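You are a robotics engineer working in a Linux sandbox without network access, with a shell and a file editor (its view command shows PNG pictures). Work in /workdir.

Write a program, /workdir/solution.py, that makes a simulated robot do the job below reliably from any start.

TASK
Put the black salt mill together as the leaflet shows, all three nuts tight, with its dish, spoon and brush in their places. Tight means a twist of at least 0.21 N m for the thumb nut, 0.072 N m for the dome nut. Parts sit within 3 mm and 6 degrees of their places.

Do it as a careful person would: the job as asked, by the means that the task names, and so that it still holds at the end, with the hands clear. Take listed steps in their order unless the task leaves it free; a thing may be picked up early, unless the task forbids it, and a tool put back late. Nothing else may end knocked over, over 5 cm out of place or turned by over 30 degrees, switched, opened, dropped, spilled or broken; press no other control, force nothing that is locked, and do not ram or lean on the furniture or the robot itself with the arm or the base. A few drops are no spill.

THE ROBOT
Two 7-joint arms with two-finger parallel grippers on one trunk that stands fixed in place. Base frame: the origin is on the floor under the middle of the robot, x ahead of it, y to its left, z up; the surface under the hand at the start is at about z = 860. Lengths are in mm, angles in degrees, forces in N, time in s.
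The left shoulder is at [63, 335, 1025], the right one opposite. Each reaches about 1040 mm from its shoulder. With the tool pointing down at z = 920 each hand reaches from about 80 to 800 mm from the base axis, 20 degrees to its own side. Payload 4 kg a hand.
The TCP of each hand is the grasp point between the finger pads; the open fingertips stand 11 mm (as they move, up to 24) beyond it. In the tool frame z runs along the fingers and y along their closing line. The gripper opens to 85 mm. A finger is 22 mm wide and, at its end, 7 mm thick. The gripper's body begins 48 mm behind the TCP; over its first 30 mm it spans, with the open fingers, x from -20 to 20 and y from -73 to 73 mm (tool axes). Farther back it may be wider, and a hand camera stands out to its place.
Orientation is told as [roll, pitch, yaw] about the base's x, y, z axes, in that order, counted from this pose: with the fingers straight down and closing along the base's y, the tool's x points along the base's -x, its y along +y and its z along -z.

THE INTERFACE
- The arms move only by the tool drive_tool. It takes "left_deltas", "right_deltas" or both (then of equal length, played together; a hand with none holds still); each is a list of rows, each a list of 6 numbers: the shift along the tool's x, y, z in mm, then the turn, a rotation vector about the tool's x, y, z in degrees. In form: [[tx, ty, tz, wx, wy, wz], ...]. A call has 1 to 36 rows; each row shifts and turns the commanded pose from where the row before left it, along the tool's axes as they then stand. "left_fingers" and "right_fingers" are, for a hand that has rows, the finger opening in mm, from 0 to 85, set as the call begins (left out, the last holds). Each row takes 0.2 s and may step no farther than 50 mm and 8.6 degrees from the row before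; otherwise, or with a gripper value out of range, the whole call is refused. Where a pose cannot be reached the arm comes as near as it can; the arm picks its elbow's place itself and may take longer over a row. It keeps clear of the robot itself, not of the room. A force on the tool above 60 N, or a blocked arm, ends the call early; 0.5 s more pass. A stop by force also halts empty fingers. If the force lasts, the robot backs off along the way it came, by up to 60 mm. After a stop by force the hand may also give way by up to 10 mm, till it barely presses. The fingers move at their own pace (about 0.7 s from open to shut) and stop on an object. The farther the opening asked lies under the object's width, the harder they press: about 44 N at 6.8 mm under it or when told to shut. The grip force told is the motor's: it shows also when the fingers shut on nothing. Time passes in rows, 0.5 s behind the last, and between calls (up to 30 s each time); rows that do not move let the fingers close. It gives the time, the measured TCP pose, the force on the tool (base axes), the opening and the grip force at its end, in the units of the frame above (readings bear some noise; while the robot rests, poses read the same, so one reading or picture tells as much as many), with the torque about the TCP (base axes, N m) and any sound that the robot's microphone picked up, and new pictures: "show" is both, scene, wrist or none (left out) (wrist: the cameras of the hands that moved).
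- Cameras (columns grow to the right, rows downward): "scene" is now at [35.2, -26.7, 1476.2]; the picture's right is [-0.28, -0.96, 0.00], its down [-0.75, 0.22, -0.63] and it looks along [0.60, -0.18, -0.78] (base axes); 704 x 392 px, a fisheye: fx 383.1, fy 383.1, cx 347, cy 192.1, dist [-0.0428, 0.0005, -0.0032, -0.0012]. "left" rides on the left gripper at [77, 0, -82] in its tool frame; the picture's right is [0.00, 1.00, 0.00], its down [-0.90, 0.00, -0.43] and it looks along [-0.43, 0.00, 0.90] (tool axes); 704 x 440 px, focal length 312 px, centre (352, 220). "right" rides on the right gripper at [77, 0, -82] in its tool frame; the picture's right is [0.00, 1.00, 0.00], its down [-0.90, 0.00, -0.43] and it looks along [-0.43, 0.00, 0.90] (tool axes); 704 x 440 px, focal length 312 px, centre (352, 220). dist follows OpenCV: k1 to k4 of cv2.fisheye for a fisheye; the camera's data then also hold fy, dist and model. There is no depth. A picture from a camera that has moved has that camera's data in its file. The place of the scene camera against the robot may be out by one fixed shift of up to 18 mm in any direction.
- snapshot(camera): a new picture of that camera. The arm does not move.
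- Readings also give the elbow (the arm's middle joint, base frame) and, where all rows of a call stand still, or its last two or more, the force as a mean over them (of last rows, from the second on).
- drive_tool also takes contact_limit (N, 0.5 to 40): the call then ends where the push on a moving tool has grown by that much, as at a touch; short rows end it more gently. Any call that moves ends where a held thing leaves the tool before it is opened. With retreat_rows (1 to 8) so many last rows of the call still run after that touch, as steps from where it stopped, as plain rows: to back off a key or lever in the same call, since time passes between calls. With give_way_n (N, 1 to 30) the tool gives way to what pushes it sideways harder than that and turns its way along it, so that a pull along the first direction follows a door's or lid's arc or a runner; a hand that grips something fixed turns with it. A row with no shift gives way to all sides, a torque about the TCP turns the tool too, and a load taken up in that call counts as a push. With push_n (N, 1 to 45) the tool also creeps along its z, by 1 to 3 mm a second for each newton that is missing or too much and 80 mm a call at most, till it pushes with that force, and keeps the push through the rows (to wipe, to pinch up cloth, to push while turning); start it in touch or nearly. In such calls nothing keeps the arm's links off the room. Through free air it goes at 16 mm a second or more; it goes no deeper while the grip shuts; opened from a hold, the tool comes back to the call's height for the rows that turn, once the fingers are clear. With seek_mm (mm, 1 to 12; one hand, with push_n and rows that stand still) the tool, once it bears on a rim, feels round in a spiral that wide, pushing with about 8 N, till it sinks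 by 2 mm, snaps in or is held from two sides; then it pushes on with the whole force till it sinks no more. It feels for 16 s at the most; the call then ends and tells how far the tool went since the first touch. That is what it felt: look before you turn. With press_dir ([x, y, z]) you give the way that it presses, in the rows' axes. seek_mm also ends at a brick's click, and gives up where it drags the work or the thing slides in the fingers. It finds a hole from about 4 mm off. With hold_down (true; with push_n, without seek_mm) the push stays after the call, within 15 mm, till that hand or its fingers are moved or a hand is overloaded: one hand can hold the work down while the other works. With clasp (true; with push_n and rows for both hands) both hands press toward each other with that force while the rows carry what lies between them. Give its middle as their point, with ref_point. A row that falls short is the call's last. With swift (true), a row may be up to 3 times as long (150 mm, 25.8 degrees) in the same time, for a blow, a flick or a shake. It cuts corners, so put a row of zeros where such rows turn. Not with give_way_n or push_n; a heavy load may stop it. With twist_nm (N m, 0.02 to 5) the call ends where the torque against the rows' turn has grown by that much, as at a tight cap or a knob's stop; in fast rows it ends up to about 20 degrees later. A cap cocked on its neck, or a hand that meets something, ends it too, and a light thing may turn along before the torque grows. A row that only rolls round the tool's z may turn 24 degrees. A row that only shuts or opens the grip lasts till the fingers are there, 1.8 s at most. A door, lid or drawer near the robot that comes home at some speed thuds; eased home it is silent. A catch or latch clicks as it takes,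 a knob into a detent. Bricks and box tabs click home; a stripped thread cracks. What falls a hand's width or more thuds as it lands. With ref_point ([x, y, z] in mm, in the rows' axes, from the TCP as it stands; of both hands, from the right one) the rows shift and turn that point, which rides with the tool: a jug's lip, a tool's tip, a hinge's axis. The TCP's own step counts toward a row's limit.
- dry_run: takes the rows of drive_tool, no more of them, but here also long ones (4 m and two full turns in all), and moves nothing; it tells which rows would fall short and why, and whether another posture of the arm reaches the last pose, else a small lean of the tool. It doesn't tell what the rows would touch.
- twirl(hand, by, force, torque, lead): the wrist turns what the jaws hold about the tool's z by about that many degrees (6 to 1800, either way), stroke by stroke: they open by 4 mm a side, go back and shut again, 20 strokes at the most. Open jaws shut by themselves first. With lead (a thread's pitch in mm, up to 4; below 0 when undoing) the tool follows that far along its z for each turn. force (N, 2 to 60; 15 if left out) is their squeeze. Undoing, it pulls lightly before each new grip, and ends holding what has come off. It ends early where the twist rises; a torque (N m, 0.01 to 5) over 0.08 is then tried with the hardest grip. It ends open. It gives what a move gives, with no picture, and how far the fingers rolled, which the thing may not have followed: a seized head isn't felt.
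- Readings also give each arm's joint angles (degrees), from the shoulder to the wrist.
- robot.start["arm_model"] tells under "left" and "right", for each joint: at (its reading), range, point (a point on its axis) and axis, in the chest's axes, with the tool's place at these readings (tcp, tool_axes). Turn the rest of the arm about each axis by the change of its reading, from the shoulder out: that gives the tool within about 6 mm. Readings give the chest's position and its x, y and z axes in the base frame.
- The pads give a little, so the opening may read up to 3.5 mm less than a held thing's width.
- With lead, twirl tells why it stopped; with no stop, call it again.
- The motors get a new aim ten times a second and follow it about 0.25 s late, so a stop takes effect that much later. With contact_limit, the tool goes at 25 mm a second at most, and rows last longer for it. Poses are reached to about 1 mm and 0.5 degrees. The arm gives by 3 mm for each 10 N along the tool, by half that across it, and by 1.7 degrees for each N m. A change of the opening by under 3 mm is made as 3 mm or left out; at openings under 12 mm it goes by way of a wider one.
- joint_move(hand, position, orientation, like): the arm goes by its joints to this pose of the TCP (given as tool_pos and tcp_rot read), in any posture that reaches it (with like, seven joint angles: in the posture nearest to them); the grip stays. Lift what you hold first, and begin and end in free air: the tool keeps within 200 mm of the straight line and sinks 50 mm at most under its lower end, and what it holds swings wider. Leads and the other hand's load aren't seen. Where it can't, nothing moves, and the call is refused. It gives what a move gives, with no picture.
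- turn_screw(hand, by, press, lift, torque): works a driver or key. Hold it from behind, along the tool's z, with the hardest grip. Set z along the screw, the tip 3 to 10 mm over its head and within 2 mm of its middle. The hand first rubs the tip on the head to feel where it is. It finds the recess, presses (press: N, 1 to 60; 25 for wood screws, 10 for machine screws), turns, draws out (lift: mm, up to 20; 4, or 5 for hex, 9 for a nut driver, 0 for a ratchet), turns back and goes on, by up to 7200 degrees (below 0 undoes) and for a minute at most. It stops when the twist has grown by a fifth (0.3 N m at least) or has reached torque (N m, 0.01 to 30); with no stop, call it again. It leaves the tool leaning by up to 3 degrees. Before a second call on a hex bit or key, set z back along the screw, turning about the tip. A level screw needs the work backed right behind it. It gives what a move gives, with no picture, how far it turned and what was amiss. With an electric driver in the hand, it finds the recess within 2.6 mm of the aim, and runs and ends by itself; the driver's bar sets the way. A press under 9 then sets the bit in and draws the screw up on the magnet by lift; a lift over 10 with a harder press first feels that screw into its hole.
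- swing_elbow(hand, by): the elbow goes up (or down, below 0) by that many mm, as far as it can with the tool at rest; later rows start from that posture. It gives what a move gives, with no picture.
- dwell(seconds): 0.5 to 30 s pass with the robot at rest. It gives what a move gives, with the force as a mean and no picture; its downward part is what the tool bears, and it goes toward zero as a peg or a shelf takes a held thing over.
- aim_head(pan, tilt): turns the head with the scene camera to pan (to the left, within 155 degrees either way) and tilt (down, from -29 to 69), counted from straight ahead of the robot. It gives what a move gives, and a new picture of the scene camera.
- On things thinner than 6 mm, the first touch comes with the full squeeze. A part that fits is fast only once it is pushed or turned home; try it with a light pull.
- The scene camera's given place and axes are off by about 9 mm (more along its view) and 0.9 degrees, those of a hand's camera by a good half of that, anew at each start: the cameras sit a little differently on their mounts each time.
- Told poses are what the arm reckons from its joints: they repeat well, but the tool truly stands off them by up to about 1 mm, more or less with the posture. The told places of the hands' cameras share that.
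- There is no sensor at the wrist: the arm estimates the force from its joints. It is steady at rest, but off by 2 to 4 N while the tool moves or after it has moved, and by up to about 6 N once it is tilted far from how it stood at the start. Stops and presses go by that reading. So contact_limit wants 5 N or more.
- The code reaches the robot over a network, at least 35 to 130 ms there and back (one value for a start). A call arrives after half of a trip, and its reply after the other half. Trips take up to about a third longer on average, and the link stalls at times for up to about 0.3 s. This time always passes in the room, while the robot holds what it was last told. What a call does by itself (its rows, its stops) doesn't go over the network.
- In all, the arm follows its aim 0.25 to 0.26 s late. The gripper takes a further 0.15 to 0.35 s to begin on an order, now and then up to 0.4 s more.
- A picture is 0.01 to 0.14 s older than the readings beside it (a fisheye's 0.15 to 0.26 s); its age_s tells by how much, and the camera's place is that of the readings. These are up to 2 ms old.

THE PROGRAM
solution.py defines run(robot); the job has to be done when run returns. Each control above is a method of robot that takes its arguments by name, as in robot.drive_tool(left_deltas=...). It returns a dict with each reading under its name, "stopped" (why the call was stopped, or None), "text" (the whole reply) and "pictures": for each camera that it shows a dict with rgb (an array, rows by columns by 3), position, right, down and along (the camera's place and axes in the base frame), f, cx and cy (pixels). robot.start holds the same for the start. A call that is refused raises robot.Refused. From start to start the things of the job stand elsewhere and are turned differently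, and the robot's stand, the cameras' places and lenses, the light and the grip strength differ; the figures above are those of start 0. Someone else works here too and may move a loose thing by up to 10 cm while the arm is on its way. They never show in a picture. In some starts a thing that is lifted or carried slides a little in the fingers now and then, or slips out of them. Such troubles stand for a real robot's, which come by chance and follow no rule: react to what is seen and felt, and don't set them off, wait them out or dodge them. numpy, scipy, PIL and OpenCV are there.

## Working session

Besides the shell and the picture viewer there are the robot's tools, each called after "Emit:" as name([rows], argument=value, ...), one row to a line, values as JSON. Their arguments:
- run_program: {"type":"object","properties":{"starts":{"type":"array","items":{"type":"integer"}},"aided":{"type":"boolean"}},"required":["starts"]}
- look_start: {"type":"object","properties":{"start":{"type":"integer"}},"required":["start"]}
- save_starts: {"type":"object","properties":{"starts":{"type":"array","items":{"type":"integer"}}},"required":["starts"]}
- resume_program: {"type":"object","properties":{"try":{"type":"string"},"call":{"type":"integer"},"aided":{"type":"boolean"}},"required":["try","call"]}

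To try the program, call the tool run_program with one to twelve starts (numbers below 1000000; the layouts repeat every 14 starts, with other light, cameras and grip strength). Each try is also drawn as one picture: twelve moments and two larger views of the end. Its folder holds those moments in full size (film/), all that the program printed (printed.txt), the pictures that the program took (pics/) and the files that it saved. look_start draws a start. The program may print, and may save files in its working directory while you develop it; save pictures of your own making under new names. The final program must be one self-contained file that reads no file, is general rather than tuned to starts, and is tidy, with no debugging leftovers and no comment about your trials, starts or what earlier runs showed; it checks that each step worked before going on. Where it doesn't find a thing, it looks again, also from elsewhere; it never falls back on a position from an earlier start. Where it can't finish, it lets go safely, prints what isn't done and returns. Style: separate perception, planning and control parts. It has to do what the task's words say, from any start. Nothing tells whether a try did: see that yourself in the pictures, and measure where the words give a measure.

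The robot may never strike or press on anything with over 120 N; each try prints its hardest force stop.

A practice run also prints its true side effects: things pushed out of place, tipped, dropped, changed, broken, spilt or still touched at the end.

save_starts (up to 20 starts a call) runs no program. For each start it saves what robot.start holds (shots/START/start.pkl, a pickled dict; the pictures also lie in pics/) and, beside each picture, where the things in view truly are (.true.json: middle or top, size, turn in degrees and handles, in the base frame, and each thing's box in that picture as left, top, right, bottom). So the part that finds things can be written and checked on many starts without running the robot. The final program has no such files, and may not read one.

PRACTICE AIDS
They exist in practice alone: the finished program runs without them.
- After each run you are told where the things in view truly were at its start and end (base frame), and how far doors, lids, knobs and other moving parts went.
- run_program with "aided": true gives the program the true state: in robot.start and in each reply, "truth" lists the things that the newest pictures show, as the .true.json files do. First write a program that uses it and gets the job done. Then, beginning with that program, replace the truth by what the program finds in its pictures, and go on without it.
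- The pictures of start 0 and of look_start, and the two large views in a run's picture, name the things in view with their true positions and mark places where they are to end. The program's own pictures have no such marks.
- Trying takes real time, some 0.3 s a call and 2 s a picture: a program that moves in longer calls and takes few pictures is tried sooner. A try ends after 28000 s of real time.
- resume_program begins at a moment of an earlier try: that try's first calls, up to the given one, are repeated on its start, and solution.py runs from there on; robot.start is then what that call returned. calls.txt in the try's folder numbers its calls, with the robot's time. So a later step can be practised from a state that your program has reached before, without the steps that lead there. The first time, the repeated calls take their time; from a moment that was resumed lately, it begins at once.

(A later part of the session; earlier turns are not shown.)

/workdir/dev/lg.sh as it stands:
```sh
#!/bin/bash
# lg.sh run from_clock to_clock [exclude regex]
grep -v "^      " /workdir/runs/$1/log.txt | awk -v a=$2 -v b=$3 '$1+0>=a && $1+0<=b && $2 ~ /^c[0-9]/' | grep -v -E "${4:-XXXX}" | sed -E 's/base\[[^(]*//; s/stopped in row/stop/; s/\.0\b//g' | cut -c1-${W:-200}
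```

Emit:
run_program(starts=[44,45,46,47,51,53,55,50,57,69], aided=true)

```text
start 44: the program ran to its end; ended at 2521 s after 1232 calls; force stops 0; side effects: none; picture: runs/021_start44/film.png
truly, at the start (base frame, mm): mill base middle [588.0, -52.0, 908.0], turned 145.0 degrees; small glass dish middle [462.0, 385.0, 889.0], turned -80.0 degrees; wooden pillar middle [600.0, 132.0, 904.0], turned 89.0 degrees; wooden pillar middle [448.0, 307.0, 904.0], turned 148.0 degrees; wooden bridge middle [689.0, 219.0, 884.0], turned -97.0 degrees; burr ring middle [756.0, -371.0, 888.0], turned -115.0 degrees; burr shaft middle [709.0, -423.0, 913.0], turned -92.0 degrees; glass hopper middle [627.0, -330.0, 901.0], turned 31.0 degrees; hopper cover middle [488.0, -292.0, 886.0], turned -93.0 degrees; spacer ring middle [625.0, -401.0, 883.0], turned 27.0 degrees; iron crank middle [574.0, -231.0, 892.0], turned -66.0 degrees; wooden grip middle [533.0, -443.0, 894.0], turned -82.0 degrees; salt spoon middle [622.0, 313.0, 917.0], turned -97.0 degrees; burr brush middle [614.0, 249.0, 913.0], turned -97.0 degrees; thumb nut middle [546.0, 369.0, 872.0], turned 98.0 degrees; thumb nut middle [692.0, 376.0, 867.0], turned 68.0 degrees
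truly, at the end (base frame, mm): mill base middle [589.0, -52.0, 908.0], turned 145.0 degrees; small glass dish middle [595.0, -45.0, 892.0], turned 122.0 degrees; wooden pillar middle [649.0, -83.0, 900.0], turned 47.0 degrees; wooden pillar middle [538.0, -6.0, 900.0], turned 179.0 degrees; wooden bridge middle [594.0, -45.0, 932.0], turned 144.0 degrees; burr ring middle [594.0, -46.0, 937.0], turned -161.0 degrees; glass hopper middle [594.0, -46.0, 961.0], turned 131.0 degrees; hopper cover middle [594.0, -45.0, 985.0], turned -83.0 degrees; spacer ring middle [594.0, -46.0, 999.0], turned 134.0 degrees; iron crank middle [570.0, -32.0, 1019.0], turned 150.0 degrees; wooden grip middle [544.0, -17.0, 1031.0], turned 106.0 degrees; salt spoon middle [599.0, -115.0, 927.0], turned 144.0 degrees; burr brush middle [525.0, -63.0, 923.0], turned -171.0 degrees; thumb nut middle [649.0, -84.0, 945.0], turned -8.0 degrees; thumb nut middle [538.0, -6.0, 945.0], turned 47.0 degrees; dome nut middle [594.0, -46.0, 1025.0], turned -109.0 degrees
Trying again: the grip did not sit in its place.
The mill is put together.

start 45: the program ran to its end; ended at 2400 s after 1239 calls; force stops 0; side effects: none; picture: runs/021_start45/film.png
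truly, at the start (base frame, mm): mill base middle [672.0, -4.0, 908.0], turned -93.0 degrees; small glass dish middle [616.0, 153.0, 895.0], turned 175.0 degrees; wooden pillar middle [531.0, 412.0, 871.0], turned -174.0 degrees; wooden pillar middle [732.0, 112.0, 878.0], turned -177.0 degrees; wooden bridge middle [742.0, 310.0, 884.0], turned -99.0 degrees; burr ring middle [748.0, -181.0, 888.0], turned -101.0 degrees; burr shaft middle [734.0, -351.0, 913.0], turned -95.0 degrees; glass hopper middle [528.0, -372.0, 901.0], turned -165.0 degrees; hopper cover middle [715.0, -266.0, 886.0], turned 39.0 degrees; spacer ring middle [510.0, -193.0, 883.0], turned 140.0 degrees; iron crank middle [603.0, -256.0, 892.0], turned -96.0 degrees; wooden grip middle [613.0, -386.0, 894.0], turned 23.0 degrees; salt spoon middle [661.0, 341.0, 917.0], turned -87.0 degrees; burr brush middle [665.0, 276.0, 913.0], turned -87.0 degrees; thumb nut middle [571.0, 410.0, 867.0], turned -45.0 degrees; thumb nut middle [633.0, 227.0, 885.0], turned 80.0 degrees
truly, at the end (base frame, mm): mill base middle [637.0, -26.0, 908.0], turned -89.0 degrees; small glass dish middle [629.0, -26.0, 892.0], turned 89.0 degrees; wooden pillar middle [629.0, -93.0, 900.0], turned 78.0 degrees; wooden pillar middle [627.0, 43.0, 900.0], turned 52.0 degrees; wooden bridge middle [629.0, -25.0, 932.0], turned 91.0 degrees; burr ring middle [628.0, -25.0, 937.0], turned -43.0 degrees; glass hopper middle [629.0, -25.0, 961.0], turned -157.0 degrees; hopper cover middle [629.0, -25.0, 985.0], turned 61.0 degrees; spacer ring middle [629.0, -25.0, 999.0], turned 136.0 degrees; iron crank middle [628.0, -53.0, 1019.0], turned -90.0 degrees; wooden grip middle [629.0, -82.0, 1031.0], turned 148.0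 degrees; salt spoon middle [681.0, 21.0, 927.0], turned -89.0 degrees; burr brush middle [682.0, -70.0, 923.0], turned -83.0 degrees; thumb nut middle [629.0, -94.0, 945.0], turned 157.0 degrees; thumb nut middle [627.0, 42.0, 945.0], turned 158.0 degrees; dome nut middle [628.0, -25.0, 1025.0], turned 42.0 degrees
Trying again: the bridge slipped out of the fingers.
Trying again: the thumb nut slipped out of the fingers.
The mill is put together.

start 46: the program ran to its end; ended at 2064 s after 1019 calls; force stops 0; side effects: none; picture: runs/021_start46/film.png
truly, at the start (base frame, mm): mill base middle [534.0, 90.0, 908.0], turned -92.0 degrees; small glass dish middle [544.0, 277.0, 895.0], turned -166.0 degrees; wooden pillar middle [545.0, 464.0, 904.0], turned 33.0 degrees; wooden pillar middle [454.0, 331.0, 904.0], turned 81.0 degrees; wooden bridge middle [680.0, 402.0, 884.0], turned -83.0 degrees; burr ring middle [757.0, -169.0, 888.0], turned -32.0 degrees; burr shaft middle [720.0, -296.0, 913.0], turned -91.0 degrees; glass hopper middle [677.0, -127.0, 901.0], turned -133.0 degrees; hopper cover middle [562.0, -313.0, 886.0], turned -116.0 degrees; spacer ring middle [608.0, -210.0, 883.0], turned 57.0 degrees; iron crank middle [458.0, -278.0, 884.0], turned 55.0 degrees; wooden grip middle [491.0, -139.0, 894.0], turned 66.0 degrees; salt spoon middle [593.0, 477.0, 917.0], turned -83.0 degrees; burr brush middle [600.0, 413.0, 913.0], turned -83.0 degrees; thumb nut middle [583.0, 365.0, 885.0], turned -85.0 degrees; thumb nut middle [492.0, 450.0, 885.0], turned 174.0 degrees
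truly, at the end (base frame, mm): mill base middle [534.0, 90.0, 908.0], turned -92.0 degrees; small glass dish middle [525.0, 91.0, 892.0], turned 68.0 degrees; wooden pillar middle [522.0, 24.0, 900.0], turned -28.0 degrees; wooden pillar middle [528.0, 158.0, 900.0], turned 37.0 degrees; wooden bridge middle [525.0, 90.0, 932.0], turned -92.0 degrees; burr ring middle [525.0, 91.0, 937.0], turned 35.0 degrees; burr shaft middle [526.0, 90.0, 978.0], turned 175.0 degrees; glass hopper middle [525.0, 90.0, 961.0], turned -57.0 degrees; hopper cover middle [525.0, 90.0, 985.0], turned -151.0 degrees; spacer ring middle [525.0, 91.0, 999.0], turned 120.0 degrees; iron crank middle [526.0, 63.0, 1019.0], turned -90.0 degrees; wooden grip middle [525.0, 33.0, 1031.0], turned 83.0 degrees; salt spoon middle [581.0, 133.0, 927.0], turned -92.0 degrees; burr brush middle [577.0, 44.0, 923.0], turned 177.0 degrees; thumb nut middle [522.0, 23.0, 945.0], turned 122.0 degrees; thumb nut middle [528.0, 159.0, 945.0], turned 105.0 degrees
The mill is put together.

start 47: the program ran to its end; ended at 2923 s after 1605 calls; force stops 0; side effects: none; picture: runs/021_start47/film.png
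truly, at the start (base frame, mm): mill base middle [549.0, -41.0, 908.0], turned -155.0 degrees; small glass dish middle [455.0, 277.0, 896.0], turned -164.0 degrees; wooden pillar middle [481.0, 384.0, 871.0], turned -6.0 degrees; wooden pillar middle [464.0, 194.0, 904.0], turned -102.0 degrees; wooden bridge middle [702.0, 242.0, 884.0], turned -88.0 degrees; burr ring middle [471.0, -211.0, 870.0], turned -90.0 degrees; burr shaft middle [748.0, -448.0, 907.0], turned -55.0 degrees; glass hopper middle [733.0, -266.0, 901.0], turned 158.0 degrees; hopper cover middle [588.0, -235.0, 886.0], turned -66.0 degrees; spacer ring middle [553.0, -360.0, 883.0], turned 177.0 degrees; iron crank middle [516.0, -439.0, 892.0], turned -50.0 degrees; wooden grip middle [756.0, -396.0, 894.0], turned 126.0 degrees; salt spoon middle [622.0, 325.0, 917.0], turned -88.0 degrees; burr brush middle [623.0, 260.0, 913.0], turned -88.0 degrees; thumb nut middle [515.0, 107.0, 872.0], turned 144.0 degrees; thumb nut middle [683.0, 88.0, 867.0], turned 46.0 degrees
truly, at the end (base frame, mm): mill base middle [549.0, -41.0, 908.0], turned -155.0 degrees; small glass dish middle [545.0, -33.0, 892.0], turned 58.0 degrees; wooden pillar middle [483.0, -62.0, 900.0], turned -178.0 degrees; wooden bridge middle [545.0, -32.0, 932.0], turned 25.0 degrees; burr ring middle [545.0, -32.0, 937.0], turned -125.0 degrees; burr shaft middle [544.0, -32.0, 978.0], turned 110.0 degrees; glass hopper middle [545.0, -32.0, 961.0], turned 175.0 degrees; hopper cover middle [545.0, -32.0, 985.0], turned -35.0 degrees; spacer ring middle [545.0, -32.0, 999.0], turned -113.0 degrees; iron crank middle [520.0, -44.0, 1019.0], turned -155.0 degrees; wooden grip middle [493.0, -57.0, 1031.0], turned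 119.0 degrees; salt spoon middle [608.0, -63.0, 927.0], turned -155.0 degrees; burr brush middle [527.0, -100.0, 923.0], turned -177.0 degrees; thumb nut middle [606.0, -4.0, 945.0], turned -128.0 degrees; thumb nut middle [483.0, -61.0, 945.0], turned -27.0 degrees; dome nut middle [544.0, -32.0, 1025.0], turned -50.0 degrees
Trying again: the thumb nut cannot be brought to the mill.
Trying again: the thumb nut slipped out of the fingers.
Trying again: the grip slipped out of the fingers.
Trying again: the spoon slipped out of the fingers.
The mill is put together.

start 51: the program ran to its end; ended at 2380 s after 1220 calls; force stops 0; side effects: none; picture: runs/021_start51/film.png
truly, at the start (base frame, mm): mill base middle [548.0, -48.0, 908.0], turned -22.0 degrees; small glass dish middle [436.0, 128.0, 895.0], turned -118.0 degrees; wooden pillar middle [500.0, 357.0, 904.0], turned -56.0 degrees; wooden pillar middle [424.0, 201.0, 904.0], turned 112.0 degrees; wooden bridge middle [600.0, 187.0, 884.0], turned -148.0 degrees; burr ring middle [546.0, -455.0, 888.0], turned -100.0 degrees; burr shaft middle [666.0, -405.0, 913.0], turned -84.0 degrees; glass hopper middle [576.0, -268.0, 901.0], turned -84.0 degrees; hopper cover middle [595.0, -352.0, 886.0], turned -84.0 degrees; spacer ring middle [419.0, -292.0, 883.0], turned 36.0 degrees; iron crank middle [511.0, -335.0, 892.0], turned -92.0 degrees; wooden grip middle [604.0, -452.0, 894.0], turned 16.0 degrees; salt spoon middle [547.0, 341.0, 917.0], turned -82.0 degrees; burr brush middle [557.0, 276.0, 913.0], turned -82.0 degrees; thumb nut middle [372.0, 262.0, 873.0], turned -78.0 degrees; thumb nut middle [484.0, 297.0, 885.0], turned -111.0 degrees
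truly, at the end (base frame, mm): mill base middle [548.0, -48.0, 908.0], turned -22.0 degrees; small glass dish middle [546.0, -57.0, 892.0], turned -91.0 degrees; wooden pillar middle [481.0, -32.0, 900.0], turned 122.0 degrees; wooden bridge middle [545.0, -57.0, 932.0], turned 158.0 degrees; burr ring middle [545.0, -58.0, 937.0], turned -95.0 degrees; glass hopper middle [545.0, -58.0, 961.0], turned -109.0 degrees; hopper cover middle [545.0, -58.0, 985.0], turned -17.0 degrees; spacer ring middle [545.0, -58.0, 999.0], turned 74.0 degrees; iron crank middle [570.0, -69.0, 1019.0], turned -22.0 degrees; wooden grip middle [598.0, -80.0, 1031.0], turned 105.0 degrees; salt spoon middle [523.0, 10.0, 927.0], turned -22.0 degrees; burr brush middle [606.0, -23.0, 923.0], turned -135.0 degrees; thumb nut middle [608.0, -82.0, 945.0], turned -63.0 degrees; thumb nut middle [482.0, -31.0, 945.0], turned -174.0 degrees; dome nut middle [545.0, -59.0, 1025.0], turned -49.0 degrees; mill burr board middle [564.0, -345.0, 869.0], turned -84.0 degrees
Trying again: the thumb nut slipped out of the fingers.
The mill is put together.

start 53: the program ran to its end; ended at 2473 s after 1229 calls; force stops 0; side effects: none; picture: runs/021_start53/film.png
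truly, at the start (base frame, mm): mill base middle [555.0, -45.0, 908.0], turned -27.0 degrees; small glass dish middle [617.0, 124.0, 895.0], turned -86.0 degrees; wooden pillar middle [546.0, 154.0, 904.0], turned -159.0 degrees; wooden pillar middle [600.0, 186.0, 904.0], turned -55.0 degrees; wooden bridge middle [687.0, 229.0, 884.0], turned -87.0 degrees; burr ring middle [737.0, -340.0, 888.0], turned 70.0 degrees; burr shaft middle [733.0, -421.0, 913.0], turned -91.0 degrees; glass hopper middle [762.0, -270.0, 901.0], turned 20.0 degrees; hopper cover middle [640.0, -319.0, 886.0], turned 34.0 degrees; spacer ring middle [523.0, -383.0, 883.0], turned -64.0 degrees; iron crank middle [522.0, -321.0, 892.0], turned -33.0 degrees; wooden grip middle [502.0, -247.0, 894.0], turned 10.0 degrees; salt spoon middle [605.0, 310.0, 917.0], turned -87.0 degrees; burr brush middle [608.0, 245.0, 913.0], turned -87.0 degrees; thumb nut middle [435.0, 230.0, 885.0], turned 148.0 degrees; thumb nut middle [419.0, 70.0, 867.0], turned 122.0 degrees
truly, at the end (base frame, mm): mill base middle [555.0, -45.0, 908.0], turned -27.0 degrees; small glass dish middle [551.0, -52.0, 892.0], turned 9.0 degrees; wooden pillar middle [492.0, -21.0, 900.0], turned -106.0 degrees; wooden bridge middle [551.0, -52.0, 932.0], turned 153.0 degrees; burr ring middle [551.0, -52.0, 937.0], turned 68.0 degrees; burr shaft middle [551.0, -52.0, 978.0], turned -123.0 degrees; glass hopper middle [550.0, -52.0, 961.0], turned -10.0 degrees; hopper cover middle [551.0, -52.0, 985.0], turned -17.0 degrees; spacer ring middle [551.0, -52.0, 999.0], turned 90.0 degrees; iron crank middle [575.0, -65.0, 1019.0], turned -28.0 degrees; wooden grip middle [602.0, -79.0, 1031.0], turned -5.0 degrees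; salt spoon middle [536.0, 16.0, 927.0], turned -28.0 degrees; burr brush middle [616.0, -25.0, 923.0], turned -160.0 degrees; thumb nut middle [491.0, -21.0, 945.0], turned 102.0 degrees; thumb nut middle [612.0, -84.0, 945.0], turned -12.0 degrees; dome nut middle [551.0, -52.0, 1025.0], turned 89.0 degrees
Trying again: the base is not to be seen.
Trying again: the bridge is no longer where it was.
The mill is put together.

start 55: the program ran to its end; ended at 2387 s after 1165 calls; force stops 0; side effects: none; picture: runs/021_start55/film.png
truly, at the start (base frame, mm): mill base middle [641.0, 8.0, 908.0], turned -119.0 degrees; small glass dish middle [658.0, 203.0, 895.0], turned -92.0 degrees; wooden pillar middle [586.0, 283.0, 904.0], turned -89.0 degrees; wooden pillar middle [504.0, 363.0, 904.0], turned 140.0 degrees; wooden bridge middle [769.0, 396.0, 883.0], turned 68.0 degrees; burr ring middle [790.0, -209.0, 888.0], turned 179.0 degrees; burr shaft middle [708.0, -475.0, 870.0], turned -2.0 degrees; glass hopper middle [834.0, -105.0, 885.0], turned 178.0 degrees; hopper cover middle [596.0, -305.0, 886.0], turned 161.0 degrees; spacer ring middle [768.0, -302.0, 883.0], turned 43.0 degrees; iron crank middle [646.0, -196.0, 892.0], turned -177.0 degrees; wooden grip middle [678.0, -344.0, 894.0], turned -121.0 degrees; salt spoon middle [673.0, 357.0, 917.0], turned -92.0 degrees; burr brush middle [671.0, 292.0, 913.0], turned -92.0 degrees; thumb nut middle [606.0, 434.0, 867.0], turned 165.0 degrees; thumb nut middle [539.0, 272.0, 885.0], turned -81.0 degrees
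truly, at the end (base frame, mm): mill base middle [600.0, 11.0, 908.0], turned -122.0 degrees; small glass dish middle [593.0, 15.0, 892.0], turned -90.0 degrees; wooden pillar middle [557.0, -42.0, 900.0], turned 23.0 degrees; wooden bridge middle [592.0, 16.0, 932.0], turned 58.0 degrees; burr ring middle [592.0, 16.0, 937.0], turned 124.0 degrees; burr shaft middle [592.0, 16.0, 978.0], turned -127.0 degrees; glass hopper middle [592.0, 16.0, 961.0], turned 39.0 degrees; hopper cover middle [592.0, 16.0, 985.0], turned -112.0 degrees; spacer ring middle [592.0, 16.0, 999.0], turned 21.0 degrees; iron crank middle [578.0, -7.0, 1019.0], turned -122.0 degrees; wooden grip middle [562.0, -32.0, 1031.0], turned 5.0 degrees; salt spoon middle [662.0, 25.0, 927.0], turned -122.0 degrees; burr brush middle [614.0, -51.0, 923.0], turned 152.0 degrees; thumb nut middle [556.0, -42.0, 945.0], turned 11.0 degrees; thumb nut middle [628.0, 73.0, 945.0], turned -156.0 degrees; dome nut middle [592.0, 16.0, 1025.0], turned 172.0 degrees
truly, parts that move: cauldron handle turns from 0 (shut) to 207 (open) degrees: -0 at the start, -0 to -0 on the way, -0 at the end
The spoon slid in the fingers.
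The mill is put together.

start 50: the program ran to its end; ended at 2652 s after 1345 calls; force stops 0; side effects: none; picture: runs/021_start50/film.png
truly, at the start (base frame, mm): mill base middle [608.0, 45.0, 908.0], turned -176.0 degrees; small glass dish middle [581.0, 297.0, 895.0], turned -168.0 degrees; wooden pillar middle [485.0, 305.0, 904.0], turned -21.0 degrees; wooden pillar middle [546.0, 404.0, 904.0], turned -131.0 degrees; wooden bridge middle [702.0, 300.0, 884.0], turned -92.0 degrees; burr ring middle [648.0, -160.0, 888.0], turned -86.0 degrees; burr shaft middle [679.0, -282.0, 913.0], turned -88.0 degrees; glass hopper middle [470.0, -214.0, 901.0], turned 84.0 degrees; hopper cover middle [541.0, -149.0, 886.0], turned -77.0 degrees; spacer ring middle [721.0, -204.0, 883.0], turned -59.0 degrees; iron crank middle [543.0, -298.0, 892.0], turned 154.0 degrees; wooden grip middle [533.0, -243.0, 894.0], turned -179.0 degrees; salt spoon middle [615.0, 472.0, 917.0], turned -90.0 degrees; burr brush middle [615.0, 407.0, 913.0], turned -90.0 degrees; thumb nut middle [505.0, 542.0, 867.0], turned -165.0 degrees; thumb nut middle [429.0, 306.0, 874.0], turned 155.0 degrees
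truly, at the end (base frame, mm): mill base middle [598.0, 48.0, 908.0], turned -176.0 degrees; small glass dish middle [599.0, 56.0, 892.0], turned -142.0 degrees; wooden pillar middle [666.0, 61.0, 900.0], turned 34.0 degrees; wooden pillar middle [530.0, 52.0, 900.0], turned 144.0 degrees; wooden bridge middle [598.0, 57.0, 932.0], turned 4.0 degrees; burr ring middle [598.0, 57.0, 937.0], turned -76.0 degrees; burr shaft middle [598.0, 57.0, 978.0], turned 179.0 degrees; glass hopper middle [598.0, 58.0, 961.0], turned 88.0 degrees; hopper cover middle [598.0, 58.0, 985.0], turned 5.0 degrees; spacer ring middle [598.0, 57.0, 999.0], turned 8.0 degrees; wooden grip middle [542.0, 53.0, 1031.0], turned -122.0 degrees; salt spoon middle [646.0, 6.0, 927.0], turned -176.0 degrees; burr brush middle [556.0, -1.0, 923.0], turned -38.0 degrees; thumb nut middle [530.0, 52.0, 945.0], turned -82.0 degrees; thumb nut middle [666.0, 61.0, 945.0], turned 101.0 degrees; dome nut middle [598.0, 57.0, 1025.0], turned -175.0 degrees
Trying again: the mill is no longer where it was.
Trying again: the mill is no longer where it was.
The mill is put together.

start 57: the program ran to its end; ended at 2280 s after 1122 calls; force stops 0; side effects: none; picture: runs/021_start57/film.png
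truly, at the start (base frame, mm): mill base middle [615.0, -24.0, 908.0], turned 104.0 degrees; small glass dish middle [439.0, 132.0, 895.0], turned -29.0 degrees; wooden pillar middle [566.0, 399.0, 871.0], turned -180.0 degrees; wooden pillar middle [528.0, 219.0, 904.0], turned 25.0 degrees; wooden bridge middle [696.0, 226.0, 884.0], turned -95.0 degrees; burr ring middle [673.0, -406.0, 878.0], turned -123.0 degrees; burr shaft middle [685.0, -340.0, 913.0], turned -88.0 degrees; glass hopper middle [591.0, -282.0, 901.0], turned -88.0 degrees; hopper cover middle [443.0, -176.0, 886.0], turned -19.0 degrees; spacer ring middle [588.0, -225.0, 883.0], turned 147.0 degrees; iron crank middle [520.0, -250.0, 892.0], turned -79.0 degrees; wooden grip middle [660.0, -262.0, 894.0], turned -43.0 degrees; salt spoon middle [627.0, 318.0, 917.0], turned -95.0 degrees; burr brush middle [621.0, 253.0, 913.0], turned -95.0 degrees; thumb nut middle [436.0, 338.0, 875.0], turned 81.0 degrees; thumb nut middle [575.0, 204.0, 885.0], turned 82.0 degrees
truly, at the end (base frame, mm): mill base middle [575.0, -26.0, 908.0], turned 101.0 degrees; small glass dish middle [584.0, -24.0, 892.0], turned -23.0 degrees; wooden pillar middle [570.0, 43.0, 900.0], turned -85.0 degrees; wooden bridge middle [584.0, -24.0, 932.0], turned 101.0 degrees; burr ring middle [585.0, -25.0, 937.0], turned 21.0 degrees; burr shaft middle [585.0, -25.0, 978.0], turned 96.0 degrees; glass hopper middle [584.0, -25.0, 961.0], turned -99.0 degrees; hopper cover middle [585.0, -25.0, 985.0], turned -89.0 degrees; spacer ring middle [585.0, -25.0, 999.0], turned 158.0 degrees; iron crank middle [580.0, 2.0, 1019.0], turned 101.0 degrees; wooden grip middle [574.0, 31.0, 1031.0], turned -163.0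 degrees; salt spoon middle [539.0, -78.0, 927.0], turned 102.0 degrees; burr brush middle [522.0, 10.0, 923.0], turned -143.0 degrees; thumb nut middle [571.0, 43.0, 945.0], turned -52.0 degrees; thumb nut middle [597.0, -91.0, 945.0], turned -21.0 degrees; dome nut middle [585.0, -25.0, 1025.0], turned 45.0 degrees
The dish slid in the fingers.
The shaft slid in the fingers.
The mill is put together.

start 69: the program ran to its end; ended at 2458 s after 1257 calls; force stops 0; side effects: none; picture: runs/021_start69/film.png
truly, at the start (base frame, mm): mill base middle [641.0, 8.0, 908.0], turned -119.0 degrees; small glass dish middle [658.0, 203.0, 895.0], turned -92.0 degrees; wooden pillar middle [586.0, 283.0, 904.0], turned -89.0 degrees; wooden pillar middle [504.0, 363.0, 904.0], turned 140.0 degrees; wooden bridge middle [769.0, 396.0, 883.0], turned 68.0 degrees; burr ring middle [790.0, -209.0, 888.0], turned 179.0 degrees; burr shaft middle [708.0, -475.0, 870.0], turned -2.0 degrees; glass hopper middle [834.0, -105.0, 885.0], turned 178.0 degrees; hopper cover middle [596.0, -305.0, 886.0], turned 161.0 degrees; spacer ring middle [768.0, -302.0, 883.0], turned 43.0 degrees; iron crank middle [646.0, -196.0, 892.0], turned -177.0 degrees; wooden grip middle [678.0, -344.0, 894.0], turned -121.0 degrees; salt spoon middle [673.0, 357.0, 917.0], turned -92.0 degrees; burr brush middle [671.0, 292.0, 913.0], turned -92.0 degrees; thumb nut middle [606.0, 434.0, 867.0], turned 165.0 degrees; thumb nut middle [539.0, 272.0, 885.0], turned -81.0 degrees
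truly, at the end (base frame, mm): mill base middle [620.0, 10.0, 908.0], turned -120.0 degrees; small glass dish middle [613.0, 13.0, 892.0], turned -143.0 degrees; wooden pillar middle [647.0, 73.0, 900.0], turned -109.0 degrees; wooden pillar middle [578.0, -45.0, 900.0], turned 75.0 degrees; wooden bridge middle [613.0, 15.0, 932.0], turned 60.0 degrees; burr ring middle [613.0, 14.0, 937.0], turned 124.0 degrees; burr shaft middle [613.0, 14.0, 978.0], turned -35.0 degrees; glass hopper middle [614.0, 15.0, 961.0], turned 28.0 degrees; hopper cover middle [613.0, 14.0, 985.0], turned 142.0 degrees; spacer ring middle [613.0, 14.0, 999.0], turned 57.0 degrees; iron crank middle [599.0, -10.0, 1019.0], turned -121.0 degrees; wooden grip middle [584.0, -35.0, 1031.0], turned -125.0 degrees; salt spoon middle [681.0, 26.0, 927.0], turned -121.0 degrees; burr brush middle [636.0, -52.0, 923.0], turned 164.0 degrees; thumb nut middle [578.0, -44.0, 945.0], turned 60.0 degrees; thumb nut middle [647.0, 73.0, 945.0], turned -119.0 degrees
The mill is put together.
```

```bash
cd /workdir; sort -n /tmp/mem.txt | tail -1; pkill -f "seq 1 400"; t=$(grep "DONE crank" runs/021_start44/log.txt | cut -d' ' -f1); W=190 dev/lg.sh 021_start44 $t 2600 "recognise|LOCATE|pre |slide|hover|taken|gripped|  mill" ; grep -h POINT runs/02[01]*/log.txt | awk '$5==0{printf "%s ",$6}'
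```

```text
3145 841
1631 c831 p182   over 0.48 [-0.15 1.3 -0.65] 3 [0.01 -0.16 -1.1]
1631 c831 p182 DONE crank[591.3 -17.4 1019.1] t3 y93.9 s0.48 (true d[1 -1 -2] t4 y94)
1648 c844 p185 PLAN grip right w23.4 g2.8 | [530 -445 920] l10 w[54 9 66] o16 c0.7 | [588 12 1054] l8 w[85 0 16] o16 c0.9 ->tilt3
1675 c863 p190   down -2.7 [-0.01 0.38 -2.7] | off[-0.41 0.39 1.3] F[0.9 3 2.6] w24.1 
1689 c874 p192   over 0.53 [-0.02 0.3 0.68] 0.17 [-0.02 -0.16 -0.52]
1689 c874 p192 DONE grip[589 13.2 1028.7] t4 s0.53 (true d[1 -0 -2] t4)
1707 c887 p195 PLAN dome nut right w21.4 g3 | [702 -331 905] l0 w[78 0 9] o16 c0 | [593 -46 1043] l0 w[94 0 -24] o16 c0.7 ->tilt0
1734 c906 p200   down 0.05 [-0.57 -0.25 4.1] | off[-0.34 -0.13 0] F[0.6 3.4 0.2] w22.1 stop 10 (right han
1747 c917 p202   over 0.64 [-0.26 0.25 3.9] 1.8 [0.04 -0.03 -0.17]
1767 c926 p202   block [551.7 4.4 1020.1] [0.6 -0.72 -0.34] [0.77 0.64 0] | off[-0.21 -0.21 0.17] F[-1 1.1 1.1] w0 
1838 c932 p203   twirl 1800 0.11 [593.2 -45.3 1046.7] 870 | off[0 0 0] F[1.1 0.5 -0.7] w32.7 
1911 c934 p203   twirl 1800 0.11 [592.8 -46.6 1044.1] 910 | off[0 0 0] F[1.2 1.4 -1.4] w32.7 
1988 c936 p203   SOUND [heard: thud]
1988 c936 p203   twirl 1800 0.11 [592 -45.5 1046.2] 692 | off[0 0 0] F[0.6 1.9 -0.1] w32.3 the twist at the wrist rose 
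2001 c938 p203   twirl 60 0.11 [594.1 -46.7 1045.2] 3 | off[0 0 0] F[0.8 2.9 -0.5] w32.3 the twist at the wrist rose 
2014 c940 p203   twirl 60 0.11 [593 -46.9 1045.5] 2 | off[0 0 0] F[0.7 0.6 -0.7] w32.3 the twist at the wrist rose 
2027 c942 p203   twirl 30 0.15 [593.4 -46.7 1045.1] 7 | off[0 0 0] F[0.6 0.8 -0.4] w32.3 the twist at the wrist rose 
2051 c956 p205   over 0.59 [-0.25 -0.03 0.09] 0.77 [0.05 -0.04 -0.12]
2051 c956 p205 TIGHT True 0.09 dome nut[594.1 -46.8 1026.1] t0 s0.60 (true d[-0 1 -1] t0)
2051 c956 p205 DONE dome nut[594.1 -46.8 1026.1] t0 s0.60 (true d[-0 1 -1] t0)
2061 c964 p207 POINT -90 97.8
2088 c973 p208   twirl 97.8 None [593.1 -47 1043.8] 98 | off[0 0 0] F[1 2.2 -0.4] w32.3 
2099 c982 p210 POINT -90 0.52
2123 c998 p213 PLAN spoon left w4.3 g2.9 | [624 314 970] l10 w[75 10 81] o16 c1.1 | [599 -117 980] l10 w[80 1 4] o9 c3.3 ->tilt0
2168 c1018 p218   down 0.13 [0.37 -0.13 0.13] | off[0.24 -0.21 0] F[1.8 1.2 2.3] w4 stop 14 (left hand
2185 c1029 p220   over 0.59 [-0.27 -0.2 0.83] 0.36 [0 0.1 -0.56]
2185 c1029 p220 DONE spoon[599.4 -115.4 928.5] t0 y144.9 s0.57 (true d[-0 0 -1] t0 y144)
2201 c1042 p223 PLAN brush left w17.6 g2 | [614 248 971] l-0 w[76 0 61] o16 c0 | [526 -63 981] l-0 w[84 0 20] o16 c0 ->tilt0
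2230 c1061 p228   down -0.28 [-0.48 0.7 -0.28] | off[-0.14 0.45 0] F[0.6 1.7 1.9] w17.5 stop 15 (left hand
2244 c1072 p230   over 0.43 [-0.08 0.45 0.11] 1.2 [-0.1 0.01 -0.41]
2244 c1072 p230 DONE brush[525.7 -63.8 924.9] t0 s0.43 (true d[-1 1 -2] t0)
2254 c1080 p232 POINT 0 -89.8
2293 c1089 p233   twirl 270.2 None [592.3 -45.5 1043.9] 270 | off[0 0 0] F[0.9 1.6 -1.1] w32.7 
2304 c1098 p235 POINT 0 0.13
2315 c1106 p237   over 0.15 [-0.08 -0.45 -2.9] 8.9 [-0.05 -0.02 -0.54]
2331 c1118 p240   over 0.15 [0.83 -2.4 3.3] 3.2 [0.07 -0.12 -0.77]
2331 c1118 p240 UNSEATED grip[544.8 -16.8 1031.4] t11 s0.53 (true d[173 -79 -160] t79)
2331 c1118 p240 MISHAP the grip did not sit in its place
2350 c1134 p244 SEARCH [544.8 -16.8 1031.4] grip[718.8 -97.9 869.8] t79 s0.78 (true d[-1 2 1] t79)
2367 c1147 p247 PLAN grip right w23.4 g3.1 | [722 -109 892] l-18 w[70 16 -67] o16 c3.7 | [601 -313 912] l70 w[106 55 81] o16 c7.2 ->tilt0
2399 c1164 p251   set down [0.82 0.18 1.3] | off[0.65 0.02 -0.02] F[3.2 2.7 -3.5] w24.1 stop 8 (right hand
2419 c1180 p254 PLAN grip right w23.4 g2.8 | [601 -293 920] l0 w[66 0 -20] o16 c0 | [543 -21 1055] l11 w[76 6 36] o16 c0.9 ->tilt11
2444 c1199 p259   down 11.6 [-0.12 0.47 11.6] | off[0.09 0.34 0] F[0.6 1.9 1.5] w23.8 stop 9 (right hand
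2459 c1200 p259   seek 5.6 [-2.8 0.47 5.6] | off[0 0 0] F[2.3 1.9 -1.2] w23.8 stop 3 (right hand
2460 c1201 p259   down 4.8 [-3 1.1 4.8] | off[-0.2 0.6 0] F[1.2 1.6 -1.7] w23.8 stop 4 (right hand
2478 c1202 p259   seek -1.9 [-4.7 3.3 -1.9] | off[0 0 0] F[-2.2 2.4 6.2] w23.8 
2492 c1213 p261   over 0.6 [-0.03 0.13 0.53] 0.12 [0 -0.06 -0.38]
2492 c1213 p261 DONE grip[543.6 -17 1032.6] t0 s0.60 (true d[0 0 -2] t0)
2503 c1221 p263   over 0.57 [0.52 -0.81 2] 0.16 [-0.33 0.2 -1.1]
2503 c1221 p263 DONE spoon[598.1 -115.2 928.4] t0 y146.8 s0.57 (true d[1 0 -1] t0 y144)
2513 c1229 p265   over 0.49 [-0.62 -0.29 -0.42] 0.3 [0.15 0.02 -0.75]
2513 c1229 p265 DONE brush[524.5 -63 924.9] t0 s0.44 (true d[1 0 -2] t0)
2521 c1232 p265 END real 4081.8 150 465
-90.1 -0.09 -89.9 0.2 -90.1 1.4 -89.6 -0.84 -91.1 0.35 -89.7 -1.3 -89.7 -1.2 -89.8 0.13 -89.4 -0.4 -89.0 1.9 -108.4 0.24 -90.1 0.26 -89.9 -0.01 -89.3 0.03 -89.9 0.22 -89.6 -0.5 -89.8 0.13 
```

```bash
cd /workdir && t=$(grep "cannot be brought" runs/021_start47/log.txt | cut -d' ' -f1); W=200 dev/lg.sh 021_start47 100 $((t+200)) "LOCATE|pre |slide|hover|taken|gripped|  mill|over|  down" | grep -E "nut|set down"; echo; grep -m3 -A4 SURVEY runs/021_start53/log.txt | cut -c1-150
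```

```text
157 c119 p29   recognise thumb nut[515.1 109 871.1] t44 s0.67 (true d[-0 -2 1] t45)
157 c120 p29 PLAN thumb nut left w29.6 g4.2 | [516 98 889] l-19 w[74 15 -61] o16 c1.7 | [500 65 887] l25 w[31 21 49] o16 c1.7 ->tilt0
188 c137 p33   set down [0.14 -0.01 -1.1] | off[0.13 -0.1 0] F[-0.2 1.1 -0.1] w29.1 stop 8 (left hand)
208 c152 p36   recognise thumb nut[505 66.1 866.2] t0 s0.70 (true d[-0 -2 1] t0)
383 c276 p65   set down [-0.33 0.4 0.06] | off[-0.23 0.36 -0.01] F[-0.3 1 2.1] w22.8 stop 8 (left hand)
525 c377 p88   recognise thumb nut[504.9 66.1 866] t0 s0.70 (true d[0 -2 1] t0)
532 c381 p88 PLAN thumb nut right w29.6 g2.6 | [505 66 885] l-0 w[68 0 48] o16 c0 | [606 -2 964] l-0 w[86 0 70] o16 c0.4 ->tilt0
825 c437 p98 TIGHT True -0 thumb nut[607.6 -2.3 945.4] t0 s0.58 (true d[-2 -1 -0] t0)
825 c437 p98 DONE thumb nut[607.6 -2.3 945.4] t0 s0.58 (true d[-2 -1 -0] t0)
838 c449 p101   recognise thumb nut[684.1 88.9 867.4] t180 s0.50 (true d[-1 -1 -0] t180)
849 c453 p101 PLAN thumb nut left w29.6 g4.5 | [683 90 887] l5 w[70 -1 -12] o9 c0.3 | [646 186 905] l5 w[62 0 0] o16 c0.3 ->tilt180
876 c470 p105   set down [0.12 -0.42 0.55] | off[0.13 -0.38 -0] F[0.2 1.8 0.8] w29.1 stop 7 (left hand)
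896 c485 p108   recognise thumb nut[647.8 186.4 884.5] t180 s0.68 (true d[0 -2 1] t180)
896 c486 p108 PLAN thumb nut left w29.6 g4.5 | [648 186 904] l-0 w[72 0 -5] o16 c0 | [552 234 905] l0 w[59 0 0] o16 c0 ->tilt180
921 c503 p112   set down [0.52 -0.69 -0.53] | off[0.52 -0.57 -0.02] F[-0.5 1.2 1.2] w29.7 stop 8 (left hand)
941 c518 p115   recognise thumb nut[553 233.4 884.5] t180 s0.67 (true d[0 -1 1] t180)
941 c519 p115 PLAN thumb nut left w29.6 g4.5 | [553 233 904] l-0 w[59 0 -24] o16 c0 | [648 186 905] l0 w[72 0 0] o16 c0 ->tilt180
968 c536 p119   set down [0.78 -0.2 -0.24] | off[0.68 -0.18 -0.02] F[0.4 1.6 1.6] w28.8 stop 8 (left hand)
987 c551 p122   recognise thumb nut[649.3 185.9 884.5] t180 s0.68 (true d[1 -2 0] t180)
987 c552 p122 PLAN thumb nut left w29.6 g4.5 | [649 186 904] l-0 w[72 0 -50] o16 c0 | [552 210 905] l0 w[60 0 0] o16 c0 ->tilt180
1013 c569 p126   set down [0.22 -0.37 -1.5] | off[0.28 -0.27 -0] F[-0.2 1.3 1.4] w29.7 stop 8 (left hand)
1033 c584 p129   recognise thumb nut[553 209.6 884.5] t180 s0.68 (true d[0 -2 1] t180)
1033 c585 p129 PLAN thumb nut left w29.6 g4.5 | [553 210 904] l-0 w[60 0 -13] o16 c0 | [504 66 886] l0 w[58 0 -30] o16 c0 ->tilt180
1060 c602 p133   set down [0.17 -0.11 -0] | off[0.07 0.01 -0] F[-0.5 1.3 1] w29.1 stop 8 (left hand)
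1080 c617 p136   recognise thumb nut[504.9 66.1 866.4] t180 s0.56
1080 c617 p136 MISHAP the thumb nut cannot be brought to the mill
1093 c629 p139   recognise thumb nut[504.7 66.2 866.2] t180 s0.53
1093 c630 p139 PLAN thumb nut left w29.6 g4.5 | [505 66 885] l-0 w[58 0 69] o16 c0 | [552 186 905] l0 w[60 0 0] o16 c0 ->tilt180
1123 c647 p143   set down [1.6 -0.82 -1.5] | off[1.6 -0.82 3.5] F[2.1 2.7 4.5] w29.7 
1142 c662 p146   recognise thumb nut[553.1 185.4 884.5] t180 s0.71 (true d[-0 -1 1] t180)
1142 c663 p146 PLAN thumb nut left w29.6 g4.5 | [553 185 904] l0 w[60 0 68] o16 c0 | [504 66 886] l0 w[58 0 -30] o16 c0 ->tilt180
1158 c674 p149 MISHAP the thumb nut slipped out of the fingers
1175 c690 p153 SEARCH [552.9 184.5 909.3] thumb nut[553 185.2 884.6] t180 s0.66 (true d[0 -2 0] t180)
1189 c702 p156   recognise thumb nut[552.9 185 884.5] t180 s0.70 (true d[0 -2 1] t180)
1189 c703 p156 PLAN thumb nut left w29.6 g4.5 | [553 185 904] l-0 w[60 0 -66] o16 c0 | [504 66 886] l0 w[58 0 -30] o16 c0 ->tilt180
1218 c720 p160   set down [-0.17 0.13 -0.33] | off[-0.05 0.09 -0] F[0.3 2 0.9] w29.1 stop 8 (left hand)
1237 c735 p163   recognise thumb nut[503.9 65.9 866.3] t180 s0.58 (true d[0 -2 1] t180)
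1246 c739 p163 PLAN thumb nut right w29.6 g9.9 | [490 64 883] l55 w[-17 -41 -44] o16 c10 | [518 152 908] l-35 w[104 32 -104] o16 c10.6 ->tilt90
1276 c756 p167   set down [0.19 -0 -0.51] | off[0.22 -0.02 0] F[-1.7 -0.6 2.9] w29.7 stop 8 (right hand

104 c104 p26 SURVEY 860.0 [] 
      board[639.4 -349.1 869.3] t0 s0.67 
      board[579.5 223.8 869.8] t0 s0.69 
      bridge[687.3 228.6 884.3] t0 y92.7 s0.89 (true d[-0 0 -0] t0 y-87.0) 
      cover[639.8 -319.7 886.2] t0 s0.93 (true d[0 1.0 -0] t0) 
--
234 c206 p50 SURVEY 860.1 [] 
      board[579.7 223.7 869.7] t0 s0.65 
      board[639.2 -349.2 869.3] t0 s0.71 
      base[555.6 -45.2 908.3] t0 y-27.5 s0.63 (true d[-1.0 0 -0] t0 y-27.0) 
      bridge[687.3 228.6 884.3] t0 y92.8 s0.88 (true d[-0 0 -0] t0 y-87.0) 
```

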